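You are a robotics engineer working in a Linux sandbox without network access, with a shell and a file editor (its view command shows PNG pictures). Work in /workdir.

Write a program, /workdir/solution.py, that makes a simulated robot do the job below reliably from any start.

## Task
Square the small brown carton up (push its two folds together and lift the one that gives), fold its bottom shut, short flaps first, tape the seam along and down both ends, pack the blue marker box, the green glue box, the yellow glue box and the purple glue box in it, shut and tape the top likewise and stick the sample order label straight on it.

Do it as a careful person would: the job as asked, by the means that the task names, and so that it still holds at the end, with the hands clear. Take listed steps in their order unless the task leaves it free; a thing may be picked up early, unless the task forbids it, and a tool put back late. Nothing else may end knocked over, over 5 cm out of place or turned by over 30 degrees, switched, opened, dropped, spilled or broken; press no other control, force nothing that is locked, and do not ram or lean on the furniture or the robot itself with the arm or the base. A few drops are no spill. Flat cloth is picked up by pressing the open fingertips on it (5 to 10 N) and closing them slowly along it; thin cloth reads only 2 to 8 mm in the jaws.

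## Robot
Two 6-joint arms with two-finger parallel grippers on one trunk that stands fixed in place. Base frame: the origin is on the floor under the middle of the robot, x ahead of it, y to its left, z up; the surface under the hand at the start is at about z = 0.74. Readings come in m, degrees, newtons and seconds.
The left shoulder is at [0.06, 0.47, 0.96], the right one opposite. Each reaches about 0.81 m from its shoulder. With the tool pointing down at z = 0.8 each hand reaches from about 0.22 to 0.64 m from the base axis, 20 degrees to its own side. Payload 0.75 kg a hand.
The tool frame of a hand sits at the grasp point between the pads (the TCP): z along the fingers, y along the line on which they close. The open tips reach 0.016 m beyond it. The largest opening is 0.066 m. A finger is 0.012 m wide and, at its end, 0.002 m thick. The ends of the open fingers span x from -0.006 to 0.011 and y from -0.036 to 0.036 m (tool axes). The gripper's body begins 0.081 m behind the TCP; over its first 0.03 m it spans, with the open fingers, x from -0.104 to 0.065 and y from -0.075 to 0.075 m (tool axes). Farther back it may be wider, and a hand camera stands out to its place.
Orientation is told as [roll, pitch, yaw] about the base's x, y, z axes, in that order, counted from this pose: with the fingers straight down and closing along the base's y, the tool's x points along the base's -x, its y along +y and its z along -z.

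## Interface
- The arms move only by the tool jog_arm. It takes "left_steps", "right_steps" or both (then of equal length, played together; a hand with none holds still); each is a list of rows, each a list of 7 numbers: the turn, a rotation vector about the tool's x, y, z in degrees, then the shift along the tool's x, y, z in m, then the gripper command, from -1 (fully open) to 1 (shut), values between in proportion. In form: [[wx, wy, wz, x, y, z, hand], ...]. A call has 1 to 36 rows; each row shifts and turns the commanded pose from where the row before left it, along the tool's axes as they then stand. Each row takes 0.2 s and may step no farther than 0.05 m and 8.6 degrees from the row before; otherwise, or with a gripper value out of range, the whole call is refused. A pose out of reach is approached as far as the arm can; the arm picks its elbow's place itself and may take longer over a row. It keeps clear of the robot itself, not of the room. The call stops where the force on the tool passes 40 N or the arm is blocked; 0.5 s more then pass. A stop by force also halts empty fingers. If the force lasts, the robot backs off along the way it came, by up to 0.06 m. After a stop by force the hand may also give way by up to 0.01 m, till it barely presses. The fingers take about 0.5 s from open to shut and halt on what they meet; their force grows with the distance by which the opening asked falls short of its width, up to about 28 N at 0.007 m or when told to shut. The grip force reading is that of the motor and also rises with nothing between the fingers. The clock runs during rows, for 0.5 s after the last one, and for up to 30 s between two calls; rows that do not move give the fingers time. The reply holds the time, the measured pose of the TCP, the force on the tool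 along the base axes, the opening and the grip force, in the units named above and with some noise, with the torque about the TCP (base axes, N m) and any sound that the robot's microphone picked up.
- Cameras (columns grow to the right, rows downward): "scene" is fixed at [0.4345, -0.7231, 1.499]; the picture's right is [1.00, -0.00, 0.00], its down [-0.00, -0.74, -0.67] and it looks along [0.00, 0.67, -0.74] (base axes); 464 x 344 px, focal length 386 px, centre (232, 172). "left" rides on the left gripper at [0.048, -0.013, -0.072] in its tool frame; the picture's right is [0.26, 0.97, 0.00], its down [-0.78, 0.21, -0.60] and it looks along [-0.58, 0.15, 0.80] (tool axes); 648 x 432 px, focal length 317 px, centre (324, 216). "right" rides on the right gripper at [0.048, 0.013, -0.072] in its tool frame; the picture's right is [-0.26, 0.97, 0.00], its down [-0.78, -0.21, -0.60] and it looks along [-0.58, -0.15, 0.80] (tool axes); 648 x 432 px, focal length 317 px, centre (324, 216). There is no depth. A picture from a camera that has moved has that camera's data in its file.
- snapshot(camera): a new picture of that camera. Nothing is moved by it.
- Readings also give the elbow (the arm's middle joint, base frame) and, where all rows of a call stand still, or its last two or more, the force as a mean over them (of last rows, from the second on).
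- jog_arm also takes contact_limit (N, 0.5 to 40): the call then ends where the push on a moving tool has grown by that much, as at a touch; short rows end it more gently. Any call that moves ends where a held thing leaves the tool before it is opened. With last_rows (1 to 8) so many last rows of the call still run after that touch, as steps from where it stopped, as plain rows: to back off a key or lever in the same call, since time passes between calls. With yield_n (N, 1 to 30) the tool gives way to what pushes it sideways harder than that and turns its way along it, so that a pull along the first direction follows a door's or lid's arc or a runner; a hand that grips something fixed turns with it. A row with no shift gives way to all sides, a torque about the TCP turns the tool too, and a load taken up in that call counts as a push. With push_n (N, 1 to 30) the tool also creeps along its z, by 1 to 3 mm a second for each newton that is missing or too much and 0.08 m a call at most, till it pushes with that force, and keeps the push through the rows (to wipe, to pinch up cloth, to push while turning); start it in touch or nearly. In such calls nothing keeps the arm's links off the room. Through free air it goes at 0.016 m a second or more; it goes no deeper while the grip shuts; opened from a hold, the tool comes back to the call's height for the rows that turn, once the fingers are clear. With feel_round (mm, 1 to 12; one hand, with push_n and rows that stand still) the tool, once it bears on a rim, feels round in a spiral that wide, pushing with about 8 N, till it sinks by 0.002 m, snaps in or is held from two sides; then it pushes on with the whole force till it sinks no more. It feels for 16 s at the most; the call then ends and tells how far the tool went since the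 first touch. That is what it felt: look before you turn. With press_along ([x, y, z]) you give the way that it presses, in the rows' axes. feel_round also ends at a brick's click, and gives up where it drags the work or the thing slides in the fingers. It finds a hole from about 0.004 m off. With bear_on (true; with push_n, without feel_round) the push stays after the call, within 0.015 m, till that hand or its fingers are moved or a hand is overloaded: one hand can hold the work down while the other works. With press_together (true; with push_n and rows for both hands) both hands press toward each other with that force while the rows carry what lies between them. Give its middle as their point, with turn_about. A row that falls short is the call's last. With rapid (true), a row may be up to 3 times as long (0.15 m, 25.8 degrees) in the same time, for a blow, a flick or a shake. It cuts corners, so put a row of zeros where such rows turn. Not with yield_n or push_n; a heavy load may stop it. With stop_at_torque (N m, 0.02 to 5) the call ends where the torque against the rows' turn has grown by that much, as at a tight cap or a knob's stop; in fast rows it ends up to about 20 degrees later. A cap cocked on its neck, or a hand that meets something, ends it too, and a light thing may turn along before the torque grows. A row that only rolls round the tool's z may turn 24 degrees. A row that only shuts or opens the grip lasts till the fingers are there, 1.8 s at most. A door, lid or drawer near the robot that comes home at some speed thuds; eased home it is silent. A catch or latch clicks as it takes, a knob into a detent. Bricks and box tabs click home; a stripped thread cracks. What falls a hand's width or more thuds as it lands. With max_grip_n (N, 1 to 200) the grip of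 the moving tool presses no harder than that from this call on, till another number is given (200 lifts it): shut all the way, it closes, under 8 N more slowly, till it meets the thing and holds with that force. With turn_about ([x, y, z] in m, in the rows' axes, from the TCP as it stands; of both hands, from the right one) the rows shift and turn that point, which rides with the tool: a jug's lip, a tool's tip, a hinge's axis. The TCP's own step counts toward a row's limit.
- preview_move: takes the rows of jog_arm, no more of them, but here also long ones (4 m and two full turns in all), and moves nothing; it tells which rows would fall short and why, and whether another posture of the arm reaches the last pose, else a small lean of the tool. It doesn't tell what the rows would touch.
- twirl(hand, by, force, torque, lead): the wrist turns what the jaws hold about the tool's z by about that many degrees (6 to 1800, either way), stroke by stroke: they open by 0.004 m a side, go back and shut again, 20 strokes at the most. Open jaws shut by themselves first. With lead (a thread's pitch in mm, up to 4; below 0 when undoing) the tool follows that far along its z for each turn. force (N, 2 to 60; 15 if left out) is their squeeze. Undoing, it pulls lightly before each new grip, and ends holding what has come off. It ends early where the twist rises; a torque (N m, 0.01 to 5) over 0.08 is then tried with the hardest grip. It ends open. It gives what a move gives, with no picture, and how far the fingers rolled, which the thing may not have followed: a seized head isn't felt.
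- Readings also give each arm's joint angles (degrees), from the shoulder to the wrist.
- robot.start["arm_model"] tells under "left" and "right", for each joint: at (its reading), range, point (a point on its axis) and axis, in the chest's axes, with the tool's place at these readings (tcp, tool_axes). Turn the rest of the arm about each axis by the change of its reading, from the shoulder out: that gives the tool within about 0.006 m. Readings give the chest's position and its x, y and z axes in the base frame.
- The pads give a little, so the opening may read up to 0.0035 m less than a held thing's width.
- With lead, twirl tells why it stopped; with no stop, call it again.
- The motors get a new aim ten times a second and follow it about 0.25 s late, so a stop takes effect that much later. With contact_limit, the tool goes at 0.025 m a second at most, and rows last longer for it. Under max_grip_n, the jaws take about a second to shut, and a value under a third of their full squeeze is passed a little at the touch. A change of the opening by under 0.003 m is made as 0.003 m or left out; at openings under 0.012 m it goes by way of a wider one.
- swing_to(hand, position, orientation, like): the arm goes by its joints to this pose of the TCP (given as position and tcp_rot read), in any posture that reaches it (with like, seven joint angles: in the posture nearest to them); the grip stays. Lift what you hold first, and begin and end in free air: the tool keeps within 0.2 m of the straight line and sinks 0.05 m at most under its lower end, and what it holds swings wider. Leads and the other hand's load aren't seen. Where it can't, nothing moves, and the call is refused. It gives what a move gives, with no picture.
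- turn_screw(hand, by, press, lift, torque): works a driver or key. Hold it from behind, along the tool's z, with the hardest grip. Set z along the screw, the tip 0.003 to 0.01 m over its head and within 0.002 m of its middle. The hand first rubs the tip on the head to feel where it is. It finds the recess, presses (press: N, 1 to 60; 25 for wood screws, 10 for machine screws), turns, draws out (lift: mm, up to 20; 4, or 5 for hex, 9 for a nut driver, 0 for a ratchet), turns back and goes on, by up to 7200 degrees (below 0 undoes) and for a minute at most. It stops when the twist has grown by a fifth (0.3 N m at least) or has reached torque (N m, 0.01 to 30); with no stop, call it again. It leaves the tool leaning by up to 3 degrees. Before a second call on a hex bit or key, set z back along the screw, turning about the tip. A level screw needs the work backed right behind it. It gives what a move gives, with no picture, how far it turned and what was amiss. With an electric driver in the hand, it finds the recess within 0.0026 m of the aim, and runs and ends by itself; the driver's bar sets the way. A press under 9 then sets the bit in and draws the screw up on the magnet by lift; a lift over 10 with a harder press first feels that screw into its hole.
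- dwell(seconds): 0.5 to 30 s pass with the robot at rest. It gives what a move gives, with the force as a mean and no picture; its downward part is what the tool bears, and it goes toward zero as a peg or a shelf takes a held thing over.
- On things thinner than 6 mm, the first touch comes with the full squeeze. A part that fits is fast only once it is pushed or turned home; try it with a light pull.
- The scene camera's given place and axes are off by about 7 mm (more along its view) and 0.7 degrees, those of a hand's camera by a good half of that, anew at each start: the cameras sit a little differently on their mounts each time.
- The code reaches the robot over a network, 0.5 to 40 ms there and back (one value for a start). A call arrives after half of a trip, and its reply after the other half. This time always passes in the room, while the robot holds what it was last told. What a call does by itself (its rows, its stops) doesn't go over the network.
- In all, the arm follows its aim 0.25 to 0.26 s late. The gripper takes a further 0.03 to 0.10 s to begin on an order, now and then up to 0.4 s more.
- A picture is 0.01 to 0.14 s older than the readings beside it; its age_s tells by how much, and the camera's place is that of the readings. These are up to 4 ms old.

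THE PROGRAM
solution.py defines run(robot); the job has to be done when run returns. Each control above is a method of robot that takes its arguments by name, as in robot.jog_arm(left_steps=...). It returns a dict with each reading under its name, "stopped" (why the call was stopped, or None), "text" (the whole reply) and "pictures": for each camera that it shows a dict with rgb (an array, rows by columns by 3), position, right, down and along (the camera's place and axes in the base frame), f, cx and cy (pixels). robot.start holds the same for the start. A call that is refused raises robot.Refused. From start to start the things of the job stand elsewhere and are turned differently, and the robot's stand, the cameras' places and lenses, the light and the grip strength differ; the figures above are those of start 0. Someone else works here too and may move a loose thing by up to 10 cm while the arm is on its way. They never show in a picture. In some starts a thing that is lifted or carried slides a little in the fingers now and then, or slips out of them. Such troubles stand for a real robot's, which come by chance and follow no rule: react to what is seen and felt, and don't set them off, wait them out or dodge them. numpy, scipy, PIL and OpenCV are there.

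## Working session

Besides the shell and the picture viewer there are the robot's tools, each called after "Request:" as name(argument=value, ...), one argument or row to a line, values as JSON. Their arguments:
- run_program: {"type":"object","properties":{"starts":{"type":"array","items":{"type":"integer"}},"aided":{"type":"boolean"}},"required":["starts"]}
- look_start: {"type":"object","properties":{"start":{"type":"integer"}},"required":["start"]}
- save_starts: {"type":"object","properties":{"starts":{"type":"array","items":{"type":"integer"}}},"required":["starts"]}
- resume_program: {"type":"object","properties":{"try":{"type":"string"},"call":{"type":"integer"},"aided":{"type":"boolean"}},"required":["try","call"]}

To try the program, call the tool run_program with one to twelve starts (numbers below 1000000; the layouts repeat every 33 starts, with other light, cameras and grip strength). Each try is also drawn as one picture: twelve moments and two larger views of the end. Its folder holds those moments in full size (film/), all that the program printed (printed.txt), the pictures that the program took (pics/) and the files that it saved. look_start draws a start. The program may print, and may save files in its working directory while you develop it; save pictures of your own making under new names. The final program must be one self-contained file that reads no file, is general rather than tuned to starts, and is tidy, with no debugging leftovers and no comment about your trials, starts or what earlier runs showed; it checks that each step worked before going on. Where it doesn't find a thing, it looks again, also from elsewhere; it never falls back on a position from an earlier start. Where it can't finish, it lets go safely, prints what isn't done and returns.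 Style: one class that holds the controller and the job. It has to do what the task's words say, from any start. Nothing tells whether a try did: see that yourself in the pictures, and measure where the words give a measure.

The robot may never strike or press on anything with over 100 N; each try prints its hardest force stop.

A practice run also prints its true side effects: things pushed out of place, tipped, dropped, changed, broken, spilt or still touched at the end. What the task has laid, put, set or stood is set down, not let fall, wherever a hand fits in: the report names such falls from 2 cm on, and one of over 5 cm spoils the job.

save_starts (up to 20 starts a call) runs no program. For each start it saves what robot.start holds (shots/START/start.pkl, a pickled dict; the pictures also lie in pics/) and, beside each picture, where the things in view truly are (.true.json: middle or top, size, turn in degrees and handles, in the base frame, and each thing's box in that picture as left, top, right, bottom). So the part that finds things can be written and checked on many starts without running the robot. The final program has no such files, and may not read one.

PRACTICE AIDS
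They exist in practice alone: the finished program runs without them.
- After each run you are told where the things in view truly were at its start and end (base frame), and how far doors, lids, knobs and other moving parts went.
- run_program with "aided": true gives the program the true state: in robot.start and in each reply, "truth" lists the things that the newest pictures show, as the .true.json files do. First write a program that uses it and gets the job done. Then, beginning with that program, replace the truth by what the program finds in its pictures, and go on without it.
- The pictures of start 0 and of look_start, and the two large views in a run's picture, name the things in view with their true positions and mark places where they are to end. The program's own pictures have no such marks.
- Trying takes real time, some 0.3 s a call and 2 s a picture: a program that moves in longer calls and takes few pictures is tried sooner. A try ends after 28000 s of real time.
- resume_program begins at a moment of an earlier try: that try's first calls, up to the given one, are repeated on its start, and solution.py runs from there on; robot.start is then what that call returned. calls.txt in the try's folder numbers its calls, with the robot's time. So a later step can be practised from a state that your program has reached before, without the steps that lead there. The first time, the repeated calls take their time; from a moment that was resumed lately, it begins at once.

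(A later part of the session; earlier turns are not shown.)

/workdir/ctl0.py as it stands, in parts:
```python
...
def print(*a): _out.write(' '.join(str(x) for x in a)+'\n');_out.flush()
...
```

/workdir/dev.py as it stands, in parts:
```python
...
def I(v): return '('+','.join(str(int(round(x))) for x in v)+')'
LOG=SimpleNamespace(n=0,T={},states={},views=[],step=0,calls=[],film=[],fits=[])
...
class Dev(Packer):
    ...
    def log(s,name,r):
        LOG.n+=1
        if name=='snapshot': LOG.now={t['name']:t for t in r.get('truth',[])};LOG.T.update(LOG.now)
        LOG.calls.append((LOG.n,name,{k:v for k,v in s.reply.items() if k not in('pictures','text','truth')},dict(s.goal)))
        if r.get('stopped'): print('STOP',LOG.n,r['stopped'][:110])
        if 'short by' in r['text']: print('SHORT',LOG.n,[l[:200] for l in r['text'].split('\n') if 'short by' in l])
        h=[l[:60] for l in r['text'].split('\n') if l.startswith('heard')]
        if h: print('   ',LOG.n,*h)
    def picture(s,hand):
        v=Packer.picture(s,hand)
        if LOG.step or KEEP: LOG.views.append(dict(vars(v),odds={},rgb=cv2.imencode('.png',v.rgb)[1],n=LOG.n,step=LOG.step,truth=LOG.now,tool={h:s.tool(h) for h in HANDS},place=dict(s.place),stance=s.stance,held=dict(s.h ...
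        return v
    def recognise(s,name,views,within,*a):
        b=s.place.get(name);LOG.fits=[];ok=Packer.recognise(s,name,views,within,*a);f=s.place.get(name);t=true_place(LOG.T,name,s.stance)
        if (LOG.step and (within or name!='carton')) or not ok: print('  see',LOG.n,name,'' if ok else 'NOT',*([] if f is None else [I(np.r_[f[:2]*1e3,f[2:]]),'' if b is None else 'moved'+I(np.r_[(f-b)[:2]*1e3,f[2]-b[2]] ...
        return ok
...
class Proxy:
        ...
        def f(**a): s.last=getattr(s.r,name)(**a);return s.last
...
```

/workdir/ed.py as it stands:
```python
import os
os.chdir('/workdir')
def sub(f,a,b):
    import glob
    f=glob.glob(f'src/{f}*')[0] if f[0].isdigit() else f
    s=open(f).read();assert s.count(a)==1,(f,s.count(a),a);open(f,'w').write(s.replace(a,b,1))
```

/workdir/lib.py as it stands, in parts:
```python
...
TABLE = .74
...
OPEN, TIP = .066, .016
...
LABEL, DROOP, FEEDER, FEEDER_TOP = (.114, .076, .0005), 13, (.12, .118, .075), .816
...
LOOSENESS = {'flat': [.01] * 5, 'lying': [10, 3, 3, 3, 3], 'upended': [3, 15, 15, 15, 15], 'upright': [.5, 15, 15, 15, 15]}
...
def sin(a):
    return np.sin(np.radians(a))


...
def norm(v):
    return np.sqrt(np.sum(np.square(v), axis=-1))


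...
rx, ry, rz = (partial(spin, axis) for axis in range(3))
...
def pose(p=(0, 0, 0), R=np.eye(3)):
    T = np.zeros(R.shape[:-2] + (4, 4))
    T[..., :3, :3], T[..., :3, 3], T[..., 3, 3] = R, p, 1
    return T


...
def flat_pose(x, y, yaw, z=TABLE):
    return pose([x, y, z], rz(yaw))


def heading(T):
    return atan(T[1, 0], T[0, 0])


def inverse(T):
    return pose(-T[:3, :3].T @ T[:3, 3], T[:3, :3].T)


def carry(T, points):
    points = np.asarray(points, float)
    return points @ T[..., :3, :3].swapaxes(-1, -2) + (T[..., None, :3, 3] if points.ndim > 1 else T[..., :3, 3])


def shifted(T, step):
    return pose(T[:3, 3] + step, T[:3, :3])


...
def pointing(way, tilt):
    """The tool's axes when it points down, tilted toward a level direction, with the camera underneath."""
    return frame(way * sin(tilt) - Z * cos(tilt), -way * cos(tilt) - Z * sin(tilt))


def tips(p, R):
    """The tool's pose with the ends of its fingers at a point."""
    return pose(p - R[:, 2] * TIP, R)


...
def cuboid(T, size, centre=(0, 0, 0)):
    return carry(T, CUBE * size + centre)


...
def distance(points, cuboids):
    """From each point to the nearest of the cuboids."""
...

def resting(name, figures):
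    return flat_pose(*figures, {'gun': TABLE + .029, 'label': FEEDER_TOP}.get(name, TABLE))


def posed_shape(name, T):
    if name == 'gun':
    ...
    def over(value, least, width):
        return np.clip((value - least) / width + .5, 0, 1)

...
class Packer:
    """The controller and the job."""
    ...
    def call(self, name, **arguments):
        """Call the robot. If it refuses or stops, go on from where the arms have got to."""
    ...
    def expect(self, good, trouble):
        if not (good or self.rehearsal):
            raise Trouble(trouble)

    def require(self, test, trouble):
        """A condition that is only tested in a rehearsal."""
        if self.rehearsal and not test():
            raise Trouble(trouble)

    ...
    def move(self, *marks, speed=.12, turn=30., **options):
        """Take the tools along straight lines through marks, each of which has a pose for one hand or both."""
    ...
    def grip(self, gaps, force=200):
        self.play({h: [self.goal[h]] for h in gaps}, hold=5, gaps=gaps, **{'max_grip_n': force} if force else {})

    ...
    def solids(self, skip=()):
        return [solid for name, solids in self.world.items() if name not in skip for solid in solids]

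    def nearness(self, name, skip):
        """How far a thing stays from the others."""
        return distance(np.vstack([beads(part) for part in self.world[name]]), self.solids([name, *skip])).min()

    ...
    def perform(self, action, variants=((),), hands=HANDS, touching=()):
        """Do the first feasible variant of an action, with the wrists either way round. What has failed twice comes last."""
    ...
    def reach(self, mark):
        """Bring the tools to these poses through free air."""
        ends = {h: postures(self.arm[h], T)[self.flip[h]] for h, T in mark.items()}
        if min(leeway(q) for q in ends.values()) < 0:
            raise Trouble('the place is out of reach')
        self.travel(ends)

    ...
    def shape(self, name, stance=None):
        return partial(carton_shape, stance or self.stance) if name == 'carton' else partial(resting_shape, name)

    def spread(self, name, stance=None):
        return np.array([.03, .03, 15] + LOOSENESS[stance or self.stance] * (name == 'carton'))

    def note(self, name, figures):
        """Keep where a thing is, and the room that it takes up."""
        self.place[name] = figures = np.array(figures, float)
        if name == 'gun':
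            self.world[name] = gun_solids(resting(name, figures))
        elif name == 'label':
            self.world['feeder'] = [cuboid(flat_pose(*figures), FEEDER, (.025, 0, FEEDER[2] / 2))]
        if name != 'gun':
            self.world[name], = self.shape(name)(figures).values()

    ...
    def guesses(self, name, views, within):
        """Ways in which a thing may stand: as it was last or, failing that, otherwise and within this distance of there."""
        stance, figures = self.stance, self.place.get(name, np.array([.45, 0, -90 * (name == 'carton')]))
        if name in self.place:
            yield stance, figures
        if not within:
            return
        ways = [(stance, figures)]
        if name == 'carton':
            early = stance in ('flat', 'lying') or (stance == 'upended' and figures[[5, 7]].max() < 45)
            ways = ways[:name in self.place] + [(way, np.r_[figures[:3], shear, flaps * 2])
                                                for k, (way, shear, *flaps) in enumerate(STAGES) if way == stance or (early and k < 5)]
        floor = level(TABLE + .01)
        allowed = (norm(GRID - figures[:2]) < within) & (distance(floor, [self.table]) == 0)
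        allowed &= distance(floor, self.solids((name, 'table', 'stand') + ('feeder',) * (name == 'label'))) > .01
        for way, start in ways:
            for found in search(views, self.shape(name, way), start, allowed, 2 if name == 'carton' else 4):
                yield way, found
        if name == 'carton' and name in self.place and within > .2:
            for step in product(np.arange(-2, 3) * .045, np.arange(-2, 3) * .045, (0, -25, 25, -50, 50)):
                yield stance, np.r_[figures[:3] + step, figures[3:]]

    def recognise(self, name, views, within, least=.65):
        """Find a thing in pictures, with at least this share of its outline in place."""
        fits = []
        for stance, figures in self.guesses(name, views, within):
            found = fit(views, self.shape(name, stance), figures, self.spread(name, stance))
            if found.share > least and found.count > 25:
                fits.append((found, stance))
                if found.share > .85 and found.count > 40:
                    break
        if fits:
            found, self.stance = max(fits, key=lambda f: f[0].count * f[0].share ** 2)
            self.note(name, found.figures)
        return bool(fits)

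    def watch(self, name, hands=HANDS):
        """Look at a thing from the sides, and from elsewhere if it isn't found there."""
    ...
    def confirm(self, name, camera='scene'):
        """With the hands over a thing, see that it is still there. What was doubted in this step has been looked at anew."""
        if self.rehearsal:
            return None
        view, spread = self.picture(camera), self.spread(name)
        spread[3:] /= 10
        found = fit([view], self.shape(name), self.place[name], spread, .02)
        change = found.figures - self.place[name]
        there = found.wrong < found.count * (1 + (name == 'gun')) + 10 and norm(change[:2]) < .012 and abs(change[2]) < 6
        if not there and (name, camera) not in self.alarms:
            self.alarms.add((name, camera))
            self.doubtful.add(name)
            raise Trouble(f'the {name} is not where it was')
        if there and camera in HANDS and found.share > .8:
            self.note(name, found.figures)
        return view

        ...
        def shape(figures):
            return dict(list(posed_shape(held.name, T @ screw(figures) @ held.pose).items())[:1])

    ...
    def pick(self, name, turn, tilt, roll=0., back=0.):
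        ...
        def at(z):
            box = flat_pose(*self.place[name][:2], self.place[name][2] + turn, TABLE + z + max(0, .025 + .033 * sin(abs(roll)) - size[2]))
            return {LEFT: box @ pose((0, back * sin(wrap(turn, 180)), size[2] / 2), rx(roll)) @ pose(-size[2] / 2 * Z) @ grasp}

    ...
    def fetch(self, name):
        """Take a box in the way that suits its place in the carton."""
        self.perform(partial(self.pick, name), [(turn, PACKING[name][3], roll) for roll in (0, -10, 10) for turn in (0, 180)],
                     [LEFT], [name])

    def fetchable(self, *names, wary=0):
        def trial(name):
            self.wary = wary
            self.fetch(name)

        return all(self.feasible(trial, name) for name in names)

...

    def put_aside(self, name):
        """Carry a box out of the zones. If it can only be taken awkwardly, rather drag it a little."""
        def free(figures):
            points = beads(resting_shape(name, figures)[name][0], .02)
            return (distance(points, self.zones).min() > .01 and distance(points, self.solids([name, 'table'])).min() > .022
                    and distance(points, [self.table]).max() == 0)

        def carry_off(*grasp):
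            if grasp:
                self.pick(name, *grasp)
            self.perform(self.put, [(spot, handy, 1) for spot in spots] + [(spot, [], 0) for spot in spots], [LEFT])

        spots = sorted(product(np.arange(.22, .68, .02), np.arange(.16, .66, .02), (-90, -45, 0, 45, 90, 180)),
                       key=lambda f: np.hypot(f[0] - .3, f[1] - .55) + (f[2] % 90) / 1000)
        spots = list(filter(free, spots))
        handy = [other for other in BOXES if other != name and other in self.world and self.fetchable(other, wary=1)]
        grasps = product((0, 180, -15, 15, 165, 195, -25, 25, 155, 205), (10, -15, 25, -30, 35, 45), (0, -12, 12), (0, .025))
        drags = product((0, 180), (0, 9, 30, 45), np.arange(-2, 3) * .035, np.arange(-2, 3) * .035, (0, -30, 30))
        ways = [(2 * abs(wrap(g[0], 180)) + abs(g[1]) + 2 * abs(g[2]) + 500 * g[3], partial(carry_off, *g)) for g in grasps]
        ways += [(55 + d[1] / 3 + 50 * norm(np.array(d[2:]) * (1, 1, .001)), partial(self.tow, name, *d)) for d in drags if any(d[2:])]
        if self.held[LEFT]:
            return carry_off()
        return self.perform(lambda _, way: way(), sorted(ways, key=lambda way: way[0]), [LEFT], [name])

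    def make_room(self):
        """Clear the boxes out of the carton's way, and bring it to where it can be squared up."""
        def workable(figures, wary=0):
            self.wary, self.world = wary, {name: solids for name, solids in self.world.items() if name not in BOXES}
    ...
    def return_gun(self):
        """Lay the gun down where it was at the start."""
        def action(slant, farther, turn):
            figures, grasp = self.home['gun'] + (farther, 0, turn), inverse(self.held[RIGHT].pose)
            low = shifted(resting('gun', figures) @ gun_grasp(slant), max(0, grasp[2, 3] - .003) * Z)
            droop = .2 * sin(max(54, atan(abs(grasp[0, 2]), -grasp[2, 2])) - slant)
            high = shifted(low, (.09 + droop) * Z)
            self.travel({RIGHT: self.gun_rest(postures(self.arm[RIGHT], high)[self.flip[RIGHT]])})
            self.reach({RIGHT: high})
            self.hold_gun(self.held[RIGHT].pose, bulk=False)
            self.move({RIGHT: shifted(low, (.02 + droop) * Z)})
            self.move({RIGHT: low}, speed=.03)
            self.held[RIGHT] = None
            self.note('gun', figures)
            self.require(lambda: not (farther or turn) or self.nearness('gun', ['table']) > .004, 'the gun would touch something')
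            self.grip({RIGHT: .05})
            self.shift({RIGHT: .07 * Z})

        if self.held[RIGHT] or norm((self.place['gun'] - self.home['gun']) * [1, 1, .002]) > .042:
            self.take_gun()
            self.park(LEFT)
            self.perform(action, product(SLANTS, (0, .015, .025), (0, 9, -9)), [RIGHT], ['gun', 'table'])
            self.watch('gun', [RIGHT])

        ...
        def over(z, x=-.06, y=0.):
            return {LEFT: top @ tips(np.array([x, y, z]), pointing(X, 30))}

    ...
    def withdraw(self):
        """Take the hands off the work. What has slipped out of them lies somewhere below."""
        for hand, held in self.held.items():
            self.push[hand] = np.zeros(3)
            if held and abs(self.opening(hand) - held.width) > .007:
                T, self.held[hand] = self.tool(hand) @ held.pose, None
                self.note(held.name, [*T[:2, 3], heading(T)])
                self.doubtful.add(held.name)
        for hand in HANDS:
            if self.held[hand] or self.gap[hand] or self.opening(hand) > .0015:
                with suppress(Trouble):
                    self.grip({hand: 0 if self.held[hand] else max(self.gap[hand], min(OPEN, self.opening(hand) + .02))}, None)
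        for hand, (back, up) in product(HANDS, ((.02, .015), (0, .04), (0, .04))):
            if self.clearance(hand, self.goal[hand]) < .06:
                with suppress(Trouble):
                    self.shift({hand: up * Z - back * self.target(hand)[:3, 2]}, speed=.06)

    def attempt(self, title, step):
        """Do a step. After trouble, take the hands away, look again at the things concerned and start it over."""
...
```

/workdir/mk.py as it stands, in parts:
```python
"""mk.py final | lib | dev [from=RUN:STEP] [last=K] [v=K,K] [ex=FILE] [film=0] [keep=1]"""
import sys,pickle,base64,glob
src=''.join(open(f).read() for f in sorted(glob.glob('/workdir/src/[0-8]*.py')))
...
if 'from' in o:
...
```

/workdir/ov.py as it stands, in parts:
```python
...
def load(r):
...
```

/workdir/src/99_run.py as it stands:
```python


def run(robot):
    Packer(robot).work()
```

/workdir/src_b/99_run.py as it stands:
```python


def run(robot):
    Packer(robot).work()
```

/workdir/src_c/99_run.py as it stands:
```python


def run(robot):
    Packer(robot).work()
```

```bash
cd /workdir; rm -rf src_c; cp -r src src_c; python3 - <<'E'
from ed import *
sub('06','''def resting(name, figures):
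    return flat_pose(*figures, {'gun': TABLE + .029, 'label': FEEDER_TOP}.get(name, TABLE))
''','''def resting(name, figures):
    """A thing that has fallen may lie askew. Three more figures then tell how far it is raised, pitched and rolled."""
    lift, pitch, roll = figures[3:] if len(figures) > 3 else (0, 0, 0)
    return flat_pose(*figures[:3], {'gun': TABLE + .029, 'label': FEEDER_TOP}.get(name, TABLE) + lift) @ pose(R=ry(pitch) @ rx(roll))
''')
sub('30','''    def spread(self, name, stance=None):
        return np.array([.03, .03, 15] + LOOSENESS[stance or self.stance] * (name == 'carton'))
''','''    def spread(self, name, figures, stance=None):
        return np.array([.03, .03, 15] + (LOOSENESS[stance or self.stance] if name == 'carton' else [.02, 20, 25]))[:len(figures)]
''')
sub('30','''        if name in self.place:
            yield stance, figures
        if not within:
            return
        ways = [(stance, figures)]
''','''        fallen = name != 'carton' and len(figures) > 3
        ways = [(stance, np.r_[figures[:3], lean]) for lean in ((), *LEANS)] if fallen else [(stance, figures)]
        if name in self.place:
            yield ways[0]
        if not within:
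            return
''')
sub('30','''        allowed &= distance(floor, self.solids((name, 'table', 'stand') + ('feeder',) * (name == 'label'))) > .01
''','''        allowed &= fallen | (distance(floor, self.solids((name, 'table', 'stand') + ('feeder',) * (name == 'label'))) > .01)
''')
sub('30','''self.shape(name, stance), figures, self.spread(name, stance))
            if found.share > least and found.count > 25:
                fits.append((found, stance))
''','''self.shape(name, stance), figures, self.spread(name, figures, stance))
            askew = name != 'carton' and len(figures) > 3
            if found.share > max(least, .75 * askew) and found.count > 25:
                fits.append((found.count * found.share ** 2 * (1 - .25 * askew), found, stance))
''')
sub('30','''            found, self.stance = max(fits, key=lambda f: f[0].count * f[0].share ** 2)
''','''            _, found, self.stance = max(fits, key=lambda f: f[0])
''')
sub('30','''self.picture(camera), self.spread(name)
''','''self.picture(camera), self.spread(name, self.place[name])
''')
sub('00','''EMPTY = ''','''# Ways in which a fallen thing may lie on or against another: how far it is raised, pitched and rolled.
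LEANS = (.025, 27, 0), (.025, -27, 0), (.018, 0, 35), (.018, 0, -35), (.04, 0, 0), (.026, 0, 85), (.075, 0, 0)
EMPTY = ''')
sub('40','''            box = flat_pose(*self.place[name][:2], self.place[name][2] + turn, TABLE + z + max(0, .025 + .033 * sin(abs(roll)) - size[2]))
''','''            box = resting(name, self.place[name]) @ pose((z + max(0, .025 + .033 * sin(abs(roll)) - size[2])) * Z, rz(turn))
''')
sub('40','''for d in drags if any(d[2:])]
''','''for d in drags
                 if any(d[2:]) and len(self.place[name]) == 3]
''')
sub('60','''        if self.held[RIGHT] or norm((self.place['gun'] - self.home['gun']) * [1, 1, .002]) > .042:
''','''        if self.held[RIGHT] or len(self.place['gun']) > 3 or norm((self.place['gun'] - self.home['gun']) * [1, 1, .002]) > .042:
''')
sub('80','''[*T[:2, 3], heading(T)])''','''[*T[:2, 3], heading(T), 0, 0, 0])''')
E
grep -n "spread(" src/*.py dev.py | cut -c1-150; cat src/70_label.py; cat ov.py
```

```text
src/30_see.py:7:    def spread(self, name, figures, stance=None):
src/30_see.py:71:            found = fit(views, self.shape(name, stance), figures, self.spread(name, figures, stance))
src/30_see.py:102:        view, spread = self.picture(camera), self.spread(name, self.place[name])

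    # ---- The label

    def take_label(self, turn, dip, yaw):
        """Pinch the end of the label that stands out from the feeder, and draw it off."""
        def at(back, x=0., z=0.):
            T = flat_pose(*self.place['label'], FEEDER_TOP - .001)
            return {RIGHT: T @ label_grasp(turn, dip, yaw, x - .042, z) @ pose(-back * Z)}

        clear, self.gap[RIGHT] = .025 + .025 * sin(yaw), .016 + .03 * sin(dip)
        self.reach(at(clear, -.004, .045))
        self.confirm('label')
        self.move(at(clear))
        self.settle(RIGHT)
        self.move(at(0), speed=.04)
        self.settle(RIGHT)
        self.grip({RIGHT: 0})
        sheet = inverse(label_grasp(turn, 0, yaw)) @ pose(R=ry(DROOP)) @ pose(.041 * X)
        self.held[RIGHT] = SimpleNamespace(name='label', pose=sheet, **vars(EMPTY))
        self.move(at(0, -.006, .012), at(0, -.013, .06), at(0, -.018, .13), speed=.06)
        self.held[RIGHT].points = beads(cuboid(sheet, (*LABEL[:2], .02)))

    def label_place(self):
        return self.rim() @ pose((0, -.04, .002))

    def rubber(self, x, y, z):
        return {LEFT: self.label_place() @ corner(np.array([x, y, z]), pointing(-Y, 50))}

    def lay_label(self):
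        """Lay the label on the right flap, far edge first, and hold it down with the left hand while the right lets go."""
        def at(a, dip, z=0.):
            T = self.label_place() @ pose((.057, 0, z) - .098 * ry(a) @ X, ry(dip + DROOP)) @ pose(.041 * X)
            return {RIGHT: T @ inverse(held.pose)}

        held, self.gap[LEFT] = self.held[RIGHT], OPEN
        self.reach(at(38, 25, .04))
        self.travel({LEFT: self.vantage(LEFT, self.label_place()[:3, 3], np.array([.05, .1, .3]))})
        self.confirm('carton', LEFT)
        self.inspect(RIGHT, [LEFT], .003, droop=5)
        self.move(at(38, 25, .02))
        self.settle(RIGHT)
        self.move(at(38, 25), at(28, 28), at(18, 35), at(9, 40), speed=.03)
        self.held[RIGHT], self.gap[LEFT] = None, .03
        self.reach(self.rubber(.03, .08, .05))
        self.move(self.rubber(.03, 0, .03), self.rubber(.03, 0, .001), speed=.05)
        self.press({LEFT: -8 * Z})
        self.grip({RIGHT: .008})
        self.shift({RIGHT: self.rim()[:3, :3] @ (-.025, 0, .004)}, speed=.03)
        self.shift({RIGHT: .07 * Z - .1 * Y}, speed=.06)
        self.move(self.rubber(-.04, 0, .001), speed=.04)
        self.move(self.rubber(-.04, .05, .06), pushes={LEFT: 0 * Z})

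    def find_label(self):
        """How the label lies on the carton, or None."""
        if self.rehearsal:
            return np.zeros(3)
        self.gap[LEFT] = OPEN
        self.park(RIGHT)
        for offset in (-.02, .05, .3), (-.1, .1, .35):
            self.travel({LEFT: self.vantage(LEFT, self.label_place()[:3, 3], np.array(offset))})
            view = self.confirm('carton', LEFT)
            found = fit([view], lambda f: posed_shape('label', self.label_place() @ flat_pose(*f, 0)), np.zeros(3),
                        np.array([.02, .02, 10]))
            if found.share > .6 and found.count > 25:
                return found.figures
        return None

    def label(self):
        def action(*variant):
            self.take_label(*variant)
            self.perform(self.lay_label, touching=['carton'])

        if self.held[RIGHT]:
            self.perform(self.lay_label, touching=['carton'])
        elif not self.tries or self.find_label() is None:
            self.watch('label', [RIGHT])
            grasps = sorted(product((1, -1), (15, 22, 30, 38, 45), (0, 20, 40, 55)), key=lambda g: 2 * g[1] + g[2])
            self.perform(action, grasps, [RIGHT], ['label', 'feeder'])
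        figures = self.find_label()
        self.expect(figures is not None, 'the label is not on the carton')
        self.expect(abs(figures[2]) < 8, 'the label is not straight')

    def rub_label(self):
        """Rub the label down along both sides, from its middle outward."""
        def action():
            self.gap[LEFT] = .03
            self.reach(self.rubber(0, .05, .06))
            self.confirm('carton')
            for y, x in product((-.022, .022), (.038, -.038)):
                self.move(self.rubber(0, y, .02), pushes={LEFT: 0 * Z})
                self.move(self.rubber(0, y, .001), speed=.04, pushes={LEFT: -7 * Z})
                self.move(self.rubber(x, y, .001), speed=.04)
                self.move(self.rubber(x, y, .02), speed=.06, pushes={LEFT: 0 * Z})
            self.shift({LEFT: .05 * Z})

        self.perform(action, hands=[LEFT], touching=['carton'])
"""ov.py RUN n,n,... [cols scale] : hand views with the outline of the noted shapes; green = on colour edge"""
import sys,glob,pickle,lib
from lib import *
from t_v import mont
def load(r):
    L=pickle.load(open(glob.glob(f'/workdir/runs/{r}*')[0]+'/log.pkl','rb'));V={}
    for d in L['views']:
        v=SimpleNamespace(**d);v.rgb=cv2.imdecode(v.rgb,1);V[v.n]=v
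        if not hasattr(v,'fingers'): v.fingers=finger_outlines(v,v.tool[v.hand],[r for n,_,r,_ in L['calls'] if n==v.n][0][v.hand+'_finger_gap']) if v.hand in HANDS else []
    return L,V
def draw(im,v,sh):
    for col,parts in sh.items():
        px=project(v,np.array(parts));w,nr=outline(px,im.shape[:2]);P=(w@px.reshape(-1,3))[:,:2]
        if not len(P): continue
        i,o=(sample(odds(v,col),(P+k*nr)[None])[0] for k in(-4,4))
        for p,a,b in zip(P,i,o): cv2.circle(im,tuple(np.int32(p*4)),6,(0,255,0) if min(a,-b)>.4 else(255,0,0) if a<-.5 else(255,0,255) if b>.5 else(255,255,0),-1,cv2.LINE_AA,2)
    return im
def shapes(v,names):
    S=[]
    for n in names:
        if n=='held': S+=[posed_shape(h.name,v.tool[k]@h.pose) for k,h in v.held.items() if h]
        else: S.append(carton_shape(v.stance,v.place[n]) if n=='carton' else resting_shape(n,v.place[n]))
    return S
if __name__=='__main__':
    L,V=load(sys.argv[1]);W=[]
    for a in sys.argv[2].split(','):
        n,*names=a.split(':');v=V[int(n)];im=v.rgb.copy()
        for sh in shapes(v,names or['carton']): draw(im,v,sh)
        W.append(im)
    mont(W,'/workdir/v/a.png',int(sys.argv[3]) if len(sys.argv)>3 else 2,float(sys.argv[4]) if len(sys.argv)>4 else 1.)
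```

```bash
cd /workdir; python3 - <<'E'
from ed import *
sub('30','''[cuboid(flat_pose(*figures), FEEDER,''','''[cuboid(flat_pose(*figures[:3]), FEEDER,''')
sub('70','''            T = flat_pose(*self.place['label'], FEEDER_TOP - .001)
''','''            T = shifted(resting('label', self.place['label']), -.001 * Z)
''')
E
python3 mk.py lib; cat > t_629.py <<'E'
import time
from ov import *
np.set_printoptions(precision=3,suppress=True,linewidth=200)
L,V=load('157_start629')
c=Packer.__new__(Packer);c.__dict__=pickle.loads(L['states'][11][1])
c.note('purple',[.422,.487,113,0,0,0])
for ns,within,least in ((328,329),.15,.72),((328,329,332,333),.3,.65):
    c.note('purple',[.422,.487,113,0,0,0]);t=time.time()
    vs=[V[n] for n in ns if n in V];print([v.hand for v in vs])
    F=[];f0=lib.fit
    def f1(*a,**k):
        f=f0(*a,**k);F.append(f);return f
    lib.fit=f1
    print(c.recognise('purple',vs,within,least),c.place['purple'],np.mean(c.world['purple'],(0,1)),time.time()-t)
    lib.fit=f0
    for f in F: print('  ',f.figures,'%.2f'%f.share,f.count)
E
python3 t_629.py
```

```text
['left', 'right']
True [  0.397   0.507 119.138   0.029  33.47    1.999] [0.394 0.514 0.781] 0.24527907371520996
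   [  0.396   0.501 114.966] 0.55 48
   [  0.396   0.501 114.807] 0.56 49
   [ 0.408  0.54  24.687] 0.36 34
   [  0.409   0.539 200.936] 0.34 34
   [  0.403   0.506 126.927] 0.27 24
   [  0.397   0.507 119.138   0.029  33.47    1.999] 0.99 99
['left', 'right', 'left', 'right']
True [  0.398   0.507 119.42    0.029  33.672   1.467] [0.394 0.514 0.781] 0.2372899055480957
   [  0.403   0.507 123.364] 0.39 66
   [  0.403   0.508 124.017] 0.40 70
   [ 0.41   0.54  20.287] 0.36 62
   [  0.408   0.537 172.232] 0.28 48
   [  0.396   0.504 113.339] 0.45 74
   [  0.398   0.507 119.42    0.029  33.672   1.467] 0.99 184
```

```bash
cd /workdir; python3 mk.py dev from=157_start629:11 last=12 tries=8; sed -n 120,140p dev.py
```

```text
resume /workdir/runs/157_start629 call 302
    def __init__(s,r): s.r=r;s.start=r.start;s.Refused=r.Refused
    def __getattr__(s,name):
        def f(**a): s.last=getattr(s.r,name)(**a);return s.last
        return f
def run(robot):
    c=Dev(Proxy(robot))
    if STATE:
        n,st,T=pickle.loads(base64.b64decode(STATE));LOG.n=n;vars(c).update(pickle.loads(st));LOG.T=pickle.loads(T);c.home=c.home or dict(c.place)
    try: job(c)
    except KeyboardInterrupt: pass
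    except Exception: _out.write(traceback.format_exc()[-700:])
    finally:
        print('time',c.reply['time'],'calls',LOG.n);pickle.dump(vars(LOG),open('log.pkl','wb'))
def job(c): c.work()
```

Request:
resume_program(
  try="157_start629",
  call=302,
  aided=true,
)

```text
start 629: the program ran to its end; ended at 708 s after 81 calls; force stops 0; side effects: none; picture: runs/158_start629/film.png
truly, at the start (base frame, m): small brown carton middle [0.332, 0.065, 0.742], turned -77.0 degrees; blue marker box middle [0.548, 0.364, 0.76], turned -89.0 degrees; small brown carton inside top [0.289, 0.055, 0.828], turned -77.0 degrees; green glue box middle [0.429, 0.447, 0.761], turned 91.0 degrees; yellow glue box middle [0.38, 0.304, 0.754], turned -9.0 degrees; purple glue box middle [0.313, 0.493, 0.754], turned 174.0 degrees; sample order label middle [0.379, -0.294, 0.815], turned -98.0 degrees; small brown carton back bottom flap middle [0.28, -0.122, 0.752], turned to 0.0 degrees (shut 90.0, open 0.0); small brown carton front bottom flap middle [0.241, 0.043, 0.742], turned to 0.0 degrees (shut 90.0, open 0.0); small brown carton back wall middle [0.371, -0.1, 0.752], turned to 178.0 degrees (shut 90.0, open 0.0); small brown carton left bottom flap middle [0.236, 0.078, 0.749], turned to 0.0 degrees (shut 90.0, open 0.0); small brown carton left wall middle [0.324, 0.099, 0.749], turned to 2.0 degrees (shut 90.0, open 0.0); small brown carton back top flap middle [0.462, -0.079, 0.752], turned to 0.0 degrees (shut 90.0, open 0.0); small brown carton front top flap middle [0.423, 0.087, 0.742], turned to 0.0 degrees (shut 90.0, open 0.0); small brown carton left top flap middle [0.411, 0.12, 0.749], turned to 0.0 degrees (shut 90.0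, open 0.0); label feeder middle [0.405, -0.297, 0.777], turned -98.0 degrees
truly, at the end (base frame, m): small brown carton middle [0.34, -0.036, 0.792], turned 153.0 degrees; blue marker box middle [0.548, 0.364, 0.76], turned -89.0 degrees; small brown carton inside top [0.379, 0.042, 0.748], turned 153.0 degrees; green glue box middle [0.353, 0.026, 0.765], turned 65.0 degrees; yellow glue box middle [0.402, 0.096, 0.762], turned -27.0 degrees; purple glue box middle [0.394, 0.002, 0.761], turned -115.0 degrees; sample order label middle [0.379, -0.294, 0.815], turned -98.0 degrees; small brown carton right top flap middle [0.254, 0.104, 0.88], turned to -20.4 degrees (shut 90.0, open 0.0); small brown carton back top flap middle [0.42, 0.135, 0.883], turned to -20.9 degrees (shut 90.0, open 0.0); small brown carton front top flap middle [0.334, -0.049, 0.884], turned to -20.2 degrees (shut 90.0, open 0.0); small brown carton left top flap middle [0.499, -0.017, 0.88], turned to -19.0 degrees (shut 90.0, open 0.0); small brown carton right wall middle [0.268, 0.097, 0.792], turned to 88.3 degrees (shut 90.0, open 0.0); small brown carton back wall middle [0.413, 0.122, 0.792], turned to 91.7 degrees (shut 90.0, open 0.0); small brown carton left wall middle [0.486, -0.011, 0.792], turned to 88.3 degrees (shut 90.0, open 0.0); small brown carton right bottom flap middle [0.307, 0.079, 0.746], turned to 90.2 degrees (shut 90.0, open 0.0); small brown carton back bottom flap middle [0.394, 0.083, 0.742], turned to 90.3 degrees (shut 90.0, open 0.0)
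truly, parts that move: small brown carton back bottom flap turns from 90 (shut) to 0 (open) degrees: 0 at the start, 0 to 90.7 on the way, 90.3 at the end; small brown carton front bottom flap turns from 90 (shut) to 0 (open) degrees: 0 at the start, -0.9 to 90.7 on the way, 90.3 at the end; small brown carton back wall turns from 90 (shut) to 0 (open) degrees: 178 at the start, 47.4 to 178 on the way, 91.7 at the end; small brown carton left bottom flap turns from 90 (shut) to 0 (open) degrees: 0 at the start, -0.5 to 172 on the way, 90 at the end; small brown carton left wall turns from 90 (shut) to 0 (open) degrees: 2 at the start, 2 to 132.6 on the way, 88.3 at the end; small brown carton back top flap turns from 90 (shut) to 0 (open) degrees: 0 at the start, -41.9 to 2.5 on the way, -20.9 at the end; small brown carton front top flap turns from 90 (shut) to 0 (open) degrees: 0 at the start, -40.5 to 3.3 on the way, -20.2 at the end; small brown carton left top flap turns from 90 (shut) to 0 (open) degrees: 0 at the start, -38.5 to 0 on the way, -19 at the end
```

```bash
cd /workdir; cut -c1-200 runs/158_start629/out.txt
```

```text
== 11 pack the purple box n302 t560
  do pick [180, 22, 0] [0]
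  conf 304 purple (0,-2,0) 72 0
  conf 307 purple (1,0,0) 111 0
  inspect 311 (-3,0,2,0,-1,0) 0.99 84 
  do lower [6, 0] [0]
STOP 312 stopped in row 14 (left hand): the held thing left the tool; the commanded pose is now the measured one
Trying to pack the purple box: stopped in row 14 (left hand): the held thing left the tool; the commanded pose is now the measured
  see 323 carton  (379,36,-25,91,-18,-21,-21,-21) moved(1,-1,0) err(-3,-4,0) 0.91 286
  see 328 purple  (398,506,121,0,34,2) moved(-22,17,6) err(5,-12,-1) 0.99 99 0.55 48 upright 6
  do pick [0, 22, 0] [0]
  conf 332 purple (1,0,1) 62 0
  conf 336 purple (0,0,0) 111 0
  inspect 340 (-2,0,0,0,-1,0) 0.99 119 
  do lower [6, 0] [0]
  inspect 343 (1,0,0,0,1,0) 0.99 86 
  conf 344 carton (0,0,0) 55 10
  inside p=46,-84 y(-1,58,22,0,0) p(44,-30,21,-90,0)
[352] end B(347,-40,792) y155 t90 BB90 BT-21 FT-20 LT-19 LW88 RB90 RT-20 
== 12 pack the green box n352 t648
  do pick [0, 22, 0] [0]
  conf 354 green (1,1,0) 65 0
  conf 357 green (0,1,0) 103 0
  inspect 361 (-3,1,2,0,0,0) 0.97 109 
  do lower [0, 0] [0]
  inspect 364 (1,0,3,0,0,0) 0.96 88 
  conf 365 carton (2,0,0) 55 10
  inside p=48,-84 y(-1,58,22,0,0) p(44,-30,21,-90,0) g(-13,-26,25,-89,0)
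  do nudge [20, 180] [0]
  inside p=34,-84 y(-1,59,22,0,0) p(34,-29,21,-88,0) g(-13,-26,25,-88,0)
  inside g=-13,-76 y(-1,59,22,0,0) p(34,-29,21,-88,0) g(-13,-26,25,-88,0)
[383] end B(340,-36,792) y153 t90 BB90 BT-21 FT-20 LT-19 LW88 RB90 RT-20 
time 707.5 calls 383
```

```bash
cd /workdir; python3 - <<'E'
from ed import *
sub('40','''    def put_aside(self, name):
        """Carry a box out of the zones. If it can only be taken awkwardly, rather drag it a little."""
''','''    def topple(self, name, side, tilt, turn):
        """Push a fallen box across its length by its upper edge, so that it comes to lie flat."""
        def at(x, z):
            return {LEFT: T @ tips(np.array([x, 0, top + z]), pointing(X, tilt) @ rz(turn))}

        corners, yaw, self.gap[LEFT] = self.world[name][0], self.place[name][2], .04
        T, top = flat_pose(*corners.mean(0)[:2], yaw + side), corners[:, 2].max() - TABLE
        self.reach(at(-.04, .08))
        self.confirm(name, LEFT)
        self.move(at(-.04, -.012), speed=.06)
        self.move(at(.02, -.012), speed=.03)
        self.move(at(.01, .08))
        self.note(name, [*carry(T, .045 * X)[:2], yaw, 0, 0, 0])
        self.require(lambda: self.nearness(name, ['table']) > .003, 'the box would fall on something')
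        self.require(lambda: distance(self.world[name][0], [self.table]).max() < .01, 'the box would come too near the edge')
        self.watch(name)

    def put_aside(self, name):
        """Carry a box out of the zones. If it can only be taken awkwardly, rather drag it a little or push it over."""
''')
sub('40','''        ways += [(55 + d[1] / 3 + 50 * norm(np.array(d[2:]) * (1, 1, .001)), partial(self.tow, name, *d)) for d in drags
                 if any(d[2:]) and len(self.place[name]) == 3]
        if self.held[LEFT]:
            return carry_off()
''','''        if self.held[LEFT]:
            return carry_off()
        if len(self.place[name]) > 3:
            ways += [(90 + push[1], partial(self.topple, name, *push)) for push in product((90, -90), (20, 0, 40), (0, 180))]
        else:
            ways += [(55 + d[1] / 3 + 50 * norm(np.array(d[2:]) * (1, 1, .001)), partial(self.tow, name, *d)) for d in drags if any(d[2:])]
''')
E
cat > ex/drop.py <<'E'
def job(c):
    LOG.step=11
    def truth(n):
        c.call('snapshot',camera='scene');c.call('snapshot',camera='left');t=[t for k,t in LOG.T.items() if k.startswith(n)][0];return I(np.r_[np.array(t['centre'])*1e3,t['yaw'],t['tilt']])
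    def drop(name,on,dx,dy,yaw,h,roll):
        def go(turn):
            T=resting(on,c.place[on])@pose((dx,dy,h),rz(yaw+turn)@rx(roll));c.reach({LEFT:T@inverse(c.held[LEFT].pose)})
        c.perform(go,[(0,),(180,)],[LEFT]);c.grip({LEFT:OPEN});c.withdraw();c.doubtful|={on}
    def flat(name):
        if len(c.place[name])>3 or not c.fetchable(name): c.put_aside(name)
        c.expect(len(c.place[name])==3,'still askew')
    for name,on,*a in CASES:
        print('CASE',name,on,a)
        def take():
            if not c.held[LEFT]:
                if not c.fetchable(name): c.put_aside(name)
                c.fetch(name)
        if not Packer.attempt(c,'take',take): break
        try: drop(name,on,*a)
        except Trouble as e: print('no drop',e);continue
        print('  truth',truth(name))
        for n in (on,name):
            try: c.watch(n)
            except Trouble as e: print('  ',e)
        print('  ->',Packer.attempt(c,'flat',partial(flat,name)),truth(name),'t',c.reply['time'])
CASES=[('purple','green',0,.03,0,.07,0),('purple','green',0,-.035,0,.10,0),('purple','green',0,0,80,.06,0),('purple','green',0,.07,0,.06,-35),
       ('purple','green',0,.045,60,.09,0),('blue','green',0,.03,70,.09,0),('blue','green',0,.022,0,.09,0),('purple','green',0,.027,15,.12,0)]
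E
python3 mk.py dev from=157_start629:11 ex=ex/drop.py tries=3; python3 - <<'E'
import pickle
for s in range(622,634):
    L=pickle.load(open(f'/workdir/runs/157_start{s}/log.pkl','rb'));S=pickle.loads(L['states'][10][1]);print(s,L['states'][10][0],{k:(v*[1e3,1e3,1]).round() for k,v in S['place'].items() if len(v)==3 and k not in('gun','label')})
E
```

```text
resume /workdir/runs/157_start629 call 302
622 314 {'yellow': array([300., 520.,   0.]), 'purple': array([476., 429.,  58.]), 'green': array([580., 500., -90.]), 'blue': array([460., 540., 180.])}
623 282 {'yellow': array([460., 560., -90.]), 'purple': array([300., 560., -90.]), 'green': array([477., 408., -78.]), 'blue': array([380., 540., -90.])}
624 271 {'yellow': array([440., 520.,   0.]), 'purple': array([322., 392., -31.]), 'green': array([300., 520.,   0.]), 'blue': array([510., 428.,  20.])}
625 302 {'yellow': array([300., 420.,   0.]), 'purple': array([300., 520.,   0.]), 'green': array([400., 500., -90.]), 'blue': array([500., 500., -90.])}
626 289 {'yellow': array([300., 420., -90.]), 'purple': array([411., 471.,  44.]), 'green': array([300., 560., -90.]), 'blue': array([420., 580.,   0.])}
627 316 {'yellow': array([540., 380.,  90.]), 'purple': array([296., 481.,   1.]), 'green': array([297., 335.,  77.]), 'blue': array([460., 480.,   0.])}
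628 290 {'yellow': array([460., 420.,   0.]), 'purple': array([272., 327., -35.]), 'green': array([560., 400., -90.]), 'blue': array([300., 440.,   0.])}
629 270 {'yellow': array([440., 560.,   0.]), 'purple': array([300., 560.,   0.]), 'green': array([429., 442., -90.]), 'blue': array([547., 359., -90.])}
630 314 {'yellow': array([460., 460., -90.]), 'purple': array([287., 362.,  49.]), 'green': array([540., 460., -90.]), 'blue': array([320., 480.,   0.])}
631 335 {'yellow': array([299., 381.,   1.]), 'purple': array([299., 479.,  -1.]), 'green': array([438., 481.,   0.]), 'blue': array([600., 460.,   0.])}
632 282 {'yellow': array([300., 560.,   0.]), 'purple': array([262., 462.,  17.]), 'green': array([400., 560., -90.]), 'blue': array([614., 387., -80.])}
633 316 {'yellow': array([260., 440.,   0.]), 'purple': array([380., 500., -90.]), 'green': array([280., 540.,   0.]), 'blue': array([460., 500.,  90.])}
```

```bash
cd /workdir; python3 mk.py dev from=157_start623:10 ex=ex/drop.py tries=3
```

```text
resume /workdir/runs/157_start623 call 282
```

Request:
resume_program(
  try="157_start623",
  call=282,
  aided=true,
)

```text
start 623: the program ran to its end; ended at 578 s after 31 calls; force stops 0; side effects: sample colour was dropped, not set down; purple glue box was let fall 7 cm into its place; picture: runs/159_start623/film.png
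truly, at the start (base frame, m): small brown carton middle [0.332, 0.063, 0.742], turned -96.0 degrees; blue marker box middle [0.45, 0.273, 0.76], turned -3.0 degrees; small brown carton inside top [0.287, 0.068, 0.828], turned -96.0 degrees; green glue box middle [0.478, 0.408, 0.761], turned -78.0 degrees; yellow glue box middle [0.25, 0.265, 0.754], turned -106.0 degrees; purple glue box middle [0.356, 0.404, 0.754], turned 13.0 degrees; sample order label middle [0.505, -0.288, 0.815], turned -80.0 degrees; small brown carton back wall middle [0.315, -0.106, 0.752], turned to 178.0 degrees (shut 90.0, open 0.0); small brown carton front top flap middle [0.425, 0.054, 0.742], turned to 0.0 degrees (shut 90.0, open 0.0); small brown carton left wall middle [0.335, 0.098, 0.749], turned to 2.0 degrees (shut 90.0, open 0.0); small brown carton back top flap middle [0.408, -0.115, 0.752], turned to 0.0 degrees (shut 90.0, open 0.0); small brown carton left top flap middle [0.425, 0.089, 0.749], turned to 0.0 degrees (shut 90.0, open 0.0); small brown carton back bottom flap middle [0.221, -0.096, 0.752], turned to 0.0 degrees (shut 90.0, open 0.0); small brown carton left bottom flap middle [0.246, 0.108, 0.749], turned to 0.0 degrees (shut 90.0, open 0.0); leaflet middle [0.691, 0.072, 0.873], turned -89.0 degrees; label feeder middle [0.53, -0.284, 0.777], turned -80.0 degrees
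truly, at the end (base frame, m): 
truly, parts that move: small brown carton back wall turns from 90 (shut) to 0 (open) degrees: 178 at the start, 48.4 to 178 on the way, 91.7 at the end; small brown carton front top flap turns from 90 (shut) to 0 (open) degrees: 0 at the start, -40.1 to 3.2 on the way, -20 at the end; small brown carton left wall turns from 90 (shut) to 0 (open) degrees: 2 at the start, 2 to 131.6 on the way, 88.3 at the end; small brown carton back top flap turns from 90 (shut) to 0 (open) degrees: 0 at the start, -41.4 to 1.4 on the way, -20.6 at the end; small brown carton left top flap turns from 90 (shut) to 0 (open) degrees: 0 at the start, -41.4 to 0 on the way, -20.9 at the end; small brown carton back bottom flap turns from 90 (shut) to 0 (open) degrees: 0 at the start, 0 to 90.7 on the way, 90.6 at the end; small brown carton left bottom flap turns from 90 (shut) to 0 (open) degrees: 0 at the start, -0.2 to 172 on the way, 100.1 at the end; small brown carton right top flap turns from 90 (shut) to 0 (open) degrees: -20.1 at the start, -20.1 to -20.1 on the way, -20.1 at the end
```

```bash
cd /workdir; cut -c1-170 runs/159_start623/out.txt
```

```text
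CASE purple green [0, 0.03, 0, 0.07, 0]
  do pick [0, 22, 0] [0]
  conf 285 purple (-4,3,1) 64 0
  conf 289 purple (0,2,1) 102 0
  inspect 293 (-3,0,4,0,0,0) 0.99 117 
  do go [0] [0]
  truth (296,563,826,-90,1)
  see 307 green  (477,409,-78) moved(0,1,0) err(-1,1,0) 0.96 87
ise
    if (LOG.step and (within or name!='carton')) or not ok: print('  see',LOG.n,name,'' if ok else 'NOT',*([] if f is None else [I(np.r_[f[:2]*1e3,f[2:]]),'' if b is None
                                                                                                                                                                          
ValueError: operands could not be broadcast together with shapes (3,) (6,) 
time 578.2 calls 313
```

```bash
cd /workdir; python3 - <<'E'
from ed import *
sub('dev.py',"I(np.r_[(f-b)[:2]*1e3,f[2]-b[2]])","I(np.r_[(f[:2]-b[:2])*1e3,f[2]-b[2]])")
sub('dev.py',"[I(np.r_[f[:2]*1e3,f[2:]]),","[I(np.r_[f[:2]*1e3,f[2:]*([1,1e3,1,1] if len(f)==6 else 1)]),")
sub('ex/drop.py',"c.call('snapshot',camera='scene');c.call('snapshot',camera='left');t=","t=")
sub('ex/drop.py',"        print('  truth',truth(name))\n","")
sub('ex/drop.py',"        print('  ->',","        print('  truth',truth(name))\n        print('  ->',")
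E
python3 mk.py dev from=157_start623:10 ex=ex/drop.py tries=3
```

```text
resume /workdir/runs/157_start623 call 282
```

Request:
resume_program(
  try="157_start623",
  call=282,
  aided=true,
)

```text
start 623: the program ran to its end; ended at 1022 s after 304 calls; force stops 0; side effects: sample markers was dropped, not set down; blue marker box was let fall 9 cm into its place; picture: runs/160_start623/film.png
truly, at the start (base frame, m): small brown carton middle [0.332, 0.063, 0.742], turned -96.0 degrees; blue marker box middle [0.45, 0.273, 0.76], turned -3.0 degrees; small brown carton inside top [0.287, 0.068, 0.828], turned -96.0 degrees; green glue box middle [0.478, 0.408, 0.761], turned -78.0 degrees; yellow glue box middle [0.25, 0.265, 0.754], turned -106.0 degrees; purple glue box middle [0.356, 0.404, 0.754], turned 13.0 degrees; sample order label middle [0.505, -0.288, 0.815], turned -80.0 degrees; small brown carton back wall middle [0.315, -0.106, 0.752], turned to 178.0 degrees (shut 90.0, open 0.0); small brown carton front top flap middle [0.425, 0.054, 0.742], turned to 0.0 degrees (shut 90.0, open 0.0); small brown carton left wall middle [0.335, 0.098, 0.749], turned to 2.0 degrees (shut 90.0, open 0.0); small brown carton back top flap middle [0.408, -0.115, 0.752], turned to 0.0 degrees (shut 90.0, open 0.0); small brown carton left top flap middle [0.425, 0.089, 0.749], turned to 0.0 degrees (shut 90.0, open 0.0); small brown carton back bottom flap middle [0.221, -0.096, 0.752], turned to 0.0 degrees (shut 90.0, open 0.0); small brown carton left bottom flap middle [0.246, 0.108, 0.749], turned to 0.0 degrees (shut 90.0, open 0.0); leaflet middle [0.691, 0.072, 0.873], turned -89.0 degrees; label feeder middle [0.53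, -0.284, 0.777], turned -80.0 degrees
truly, at the end (base frame, m): small brown carton middle [0.345, -0.051, 0.792], turned 154.0 degrees; blue marker box middle [0.546, 0.412, 0.76], turned -69.0 degrees; green glue box middle [0.477, 0.407, 0.761], turned -77.0 degrees; yellow glue box middle [0.46, 0.561, 0.754], turned -90.0 degrees; purple glue box middle [0.299, 0.56, 0.754], turned 90.0 degrees; sample order label middle [0.505, -0.288, 0.815], turned -80.0 degrees; blue tape gun middle [0.486, -0.43, 0.769], turned -2.0 degrees; label feeder middle [0.53, -0.284, 0.777], turned -80.0 degrees; small brown carton front top flap middle [0.339, -0.065, 0.884], turned to -20.0 degrees (shut 90.0, open 0.0)
truly, parts that move: small brown carton back wall turns from 90 (shut) to 0 (open) degrees: 178 at the start, 91.7 to 178 on the way, 91.7 at the end; small brown carton front top flap turns from 90 (shut) to 0 (open) degrees: 0 at the start, -20 to 0 on the way, -20 at the end; small brown carton left wall turns from 90 (shut) to 0 (open) degrees: 2 at the start, 2 to 88.3 on the way, 88.3 at the end; small brown carton back top flap turns from 90 (shut) to 0 (open) degrees: 0 at the start, -20.6 to 0 on the way, -20.6 at the end; small brown carton left top flap turns from 90 (shut) to 0 (open) degrees: 0 at the start, -20.9 to 0 on the way, -20.9 at the end; small brown carton back bottom flap turns from 90 (shut) to 0 (open) degrees: 0 at the start, 0 to 90.6 on the way, 90.6 at the end; small brown carton left bottom flap turns from 90 (shut) to 0 (open) degrees: 0 at the start, 0 to 100.1 on the way, 100.1 at the end; small brown carton right top flap turns from 90 (shut) to 0 (open) degrees: -20.1 at the start, -20.1 to -20.1 on the way, -20.1 at the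 end
```

```bash
cd /workdir; cut -c1-150 runs/160_start623/out.txt | grep -v "conf\|inspect\|do go"
```

```text
CASE purple green [0, 0.03, 0, 0.07, 0]
  do pick [0, 22, 0] [0]
  see 304 green  (477,408,-78) moved(0,0,0) err(-1,0,0) 0.95 86
  see 309 purple  (567,428,-78) moved(61,14,0) err(0,1,0) 0.99 90 0.22 20 upright 2
  truth (567,427,754,-78,180)
  -> True (567,427,754,-78,180) t 572.4
CASE purple green [0, -0.035, 0, 0.1, 0]
  do pick [0, 22, 0] [0]
  see 332 green  (477,408,-78) moved(0,0,0) err(-1,0,0) 0.96 87
  see 338 purple  (384,392,-74) moved(-57,-8,4) err(0,0,-1) 0.93 98 0.01 1 upright 2
  truth (384,392,754,-73,0)
  -> True (384,392,754,-73,0) t 611.8
CASE purple green [0, 0, 80, 0.06, 0]
  do pick [0, 22, 0] [0]
  see 362 green NOT (477,408,-78) moved(0,0,0) err(-2,0,0) 0.40 37 0.14 13 upright 5
  see 366 green NOT (477,408,-78) moved(0,0,0) err(-2,0,0) 0.43 76 0.15 25 upright 5
  see 370 green NOT (477,408,-78) moved(0,0,0) err(-2,0,0) 0.44 112 0.18 41 upright 5
   the green is not to be seen
  see 374 purple  (474,408,2,41,0,-2) moved(-3,1,0) err(-1,1,1) 0.99 114 0.30 26 upright 6
  truth (475,407,796,1,0)
  do carry_off [0, 10, 0, 0] [0]
  do put [1] [0]
  -> True (476,408,864,1,0) t 699.7
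CASE purple green [0, 0.07, 0, 0.06, -35]
  do pick [0, 22, 0] [0]
  see 412 green  (478,408,-78) moved(1,0,0) err(0,1,0) 0.96 81
  see 418 purple  (542,424,-74) moved(-3,2,4) err(-2,0,0) 0.97 84
  truth (544,424,754,-74,0)
  -> True (544,424,754,-74,0) t 743.1
CASE purple green [0, 0.045, 60, 0.09, 0]
  do pick [180, 22, 10] [0]
  see 442 green  (476,407,-77) moved(-2,-1,1) err(-1,0,1) 0.86 77 0.84 76 upright 4
  see 448 purple  (535,427,-13,24,22,-11) moved(15,9,5) err(-6,0,-1) 0.99 79 0.46 37 upright 6
  truth (541,427,777,168,24)
  do carry_off [0, 10, 0, 0] [0]
  do put [1] [0]
  -> True (572,435,841,168,23) t 822.7
CASE blue green [0, 0.03, 70, 0.09, 0]
  do pick [0, 22, 0] [0]
  see 485 green  (476,408,-78) moved(0,0,-1) err(-1,1,0) 0.75 66 0.74 67 upright 5
  see 491 blue  (526,441,-4,28,23,-5) moved(21,26,3) err(-7,1,0) 0.96 96 0.55 47 upright 6
  truth (533,440,787,-4,23)
  do carry_off [0, 10, 0, 0] [0]
  do put [1] [0]
  -> True (559,446,851,-4,23) t 893.6
CASE blue green [0, 0.022, 0, 0.09, 0]
  do pick [0, 22, 0] [0]
  see 526 green  (478,407,-78) moved(1,0,1) err(1,0,0) 0.97 85
  see 531 blue  (526,417,-79) moved(28,5,-1) err(0,2,0) 0.87 91
  truth (526,415,760,-79,90)
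  do tow ['blue', 0, 0, 0.035, 0.0, 0] [0]
  see 542 blue  (544,414,-68) moved(-17,-2,11) err(-2,2,1) 0.98 57
  -> True (546,412,760,-69,90) t 953.8
CASE purple green [0, 0.027, 15, 0.12, 0]
  do pick [0, 22, 0] [0]
  see 563 green NOT (478,407,-78) moved(0,0,0) err(1,0,0) 0.65 54 0.65 54 upright 5
  see 567 green  (476,408,-79) moved(-1,0,-1) err(-1,1,-1) 0.67 102 0.67 100 upright 5
  see 572 purple  (506,415,-62,40,1,-2) moved(-1,1,0) err(-1,0,1) 0.99 90 0.33 28 upright 6
  truth (507,415,796,117,2)
  do carry_off [0, 10, 0, 0] [0]
  do put [1] [0]
  -> True (510,416,866,117,2) t 1021.9
time 1021.9 calls 586
```

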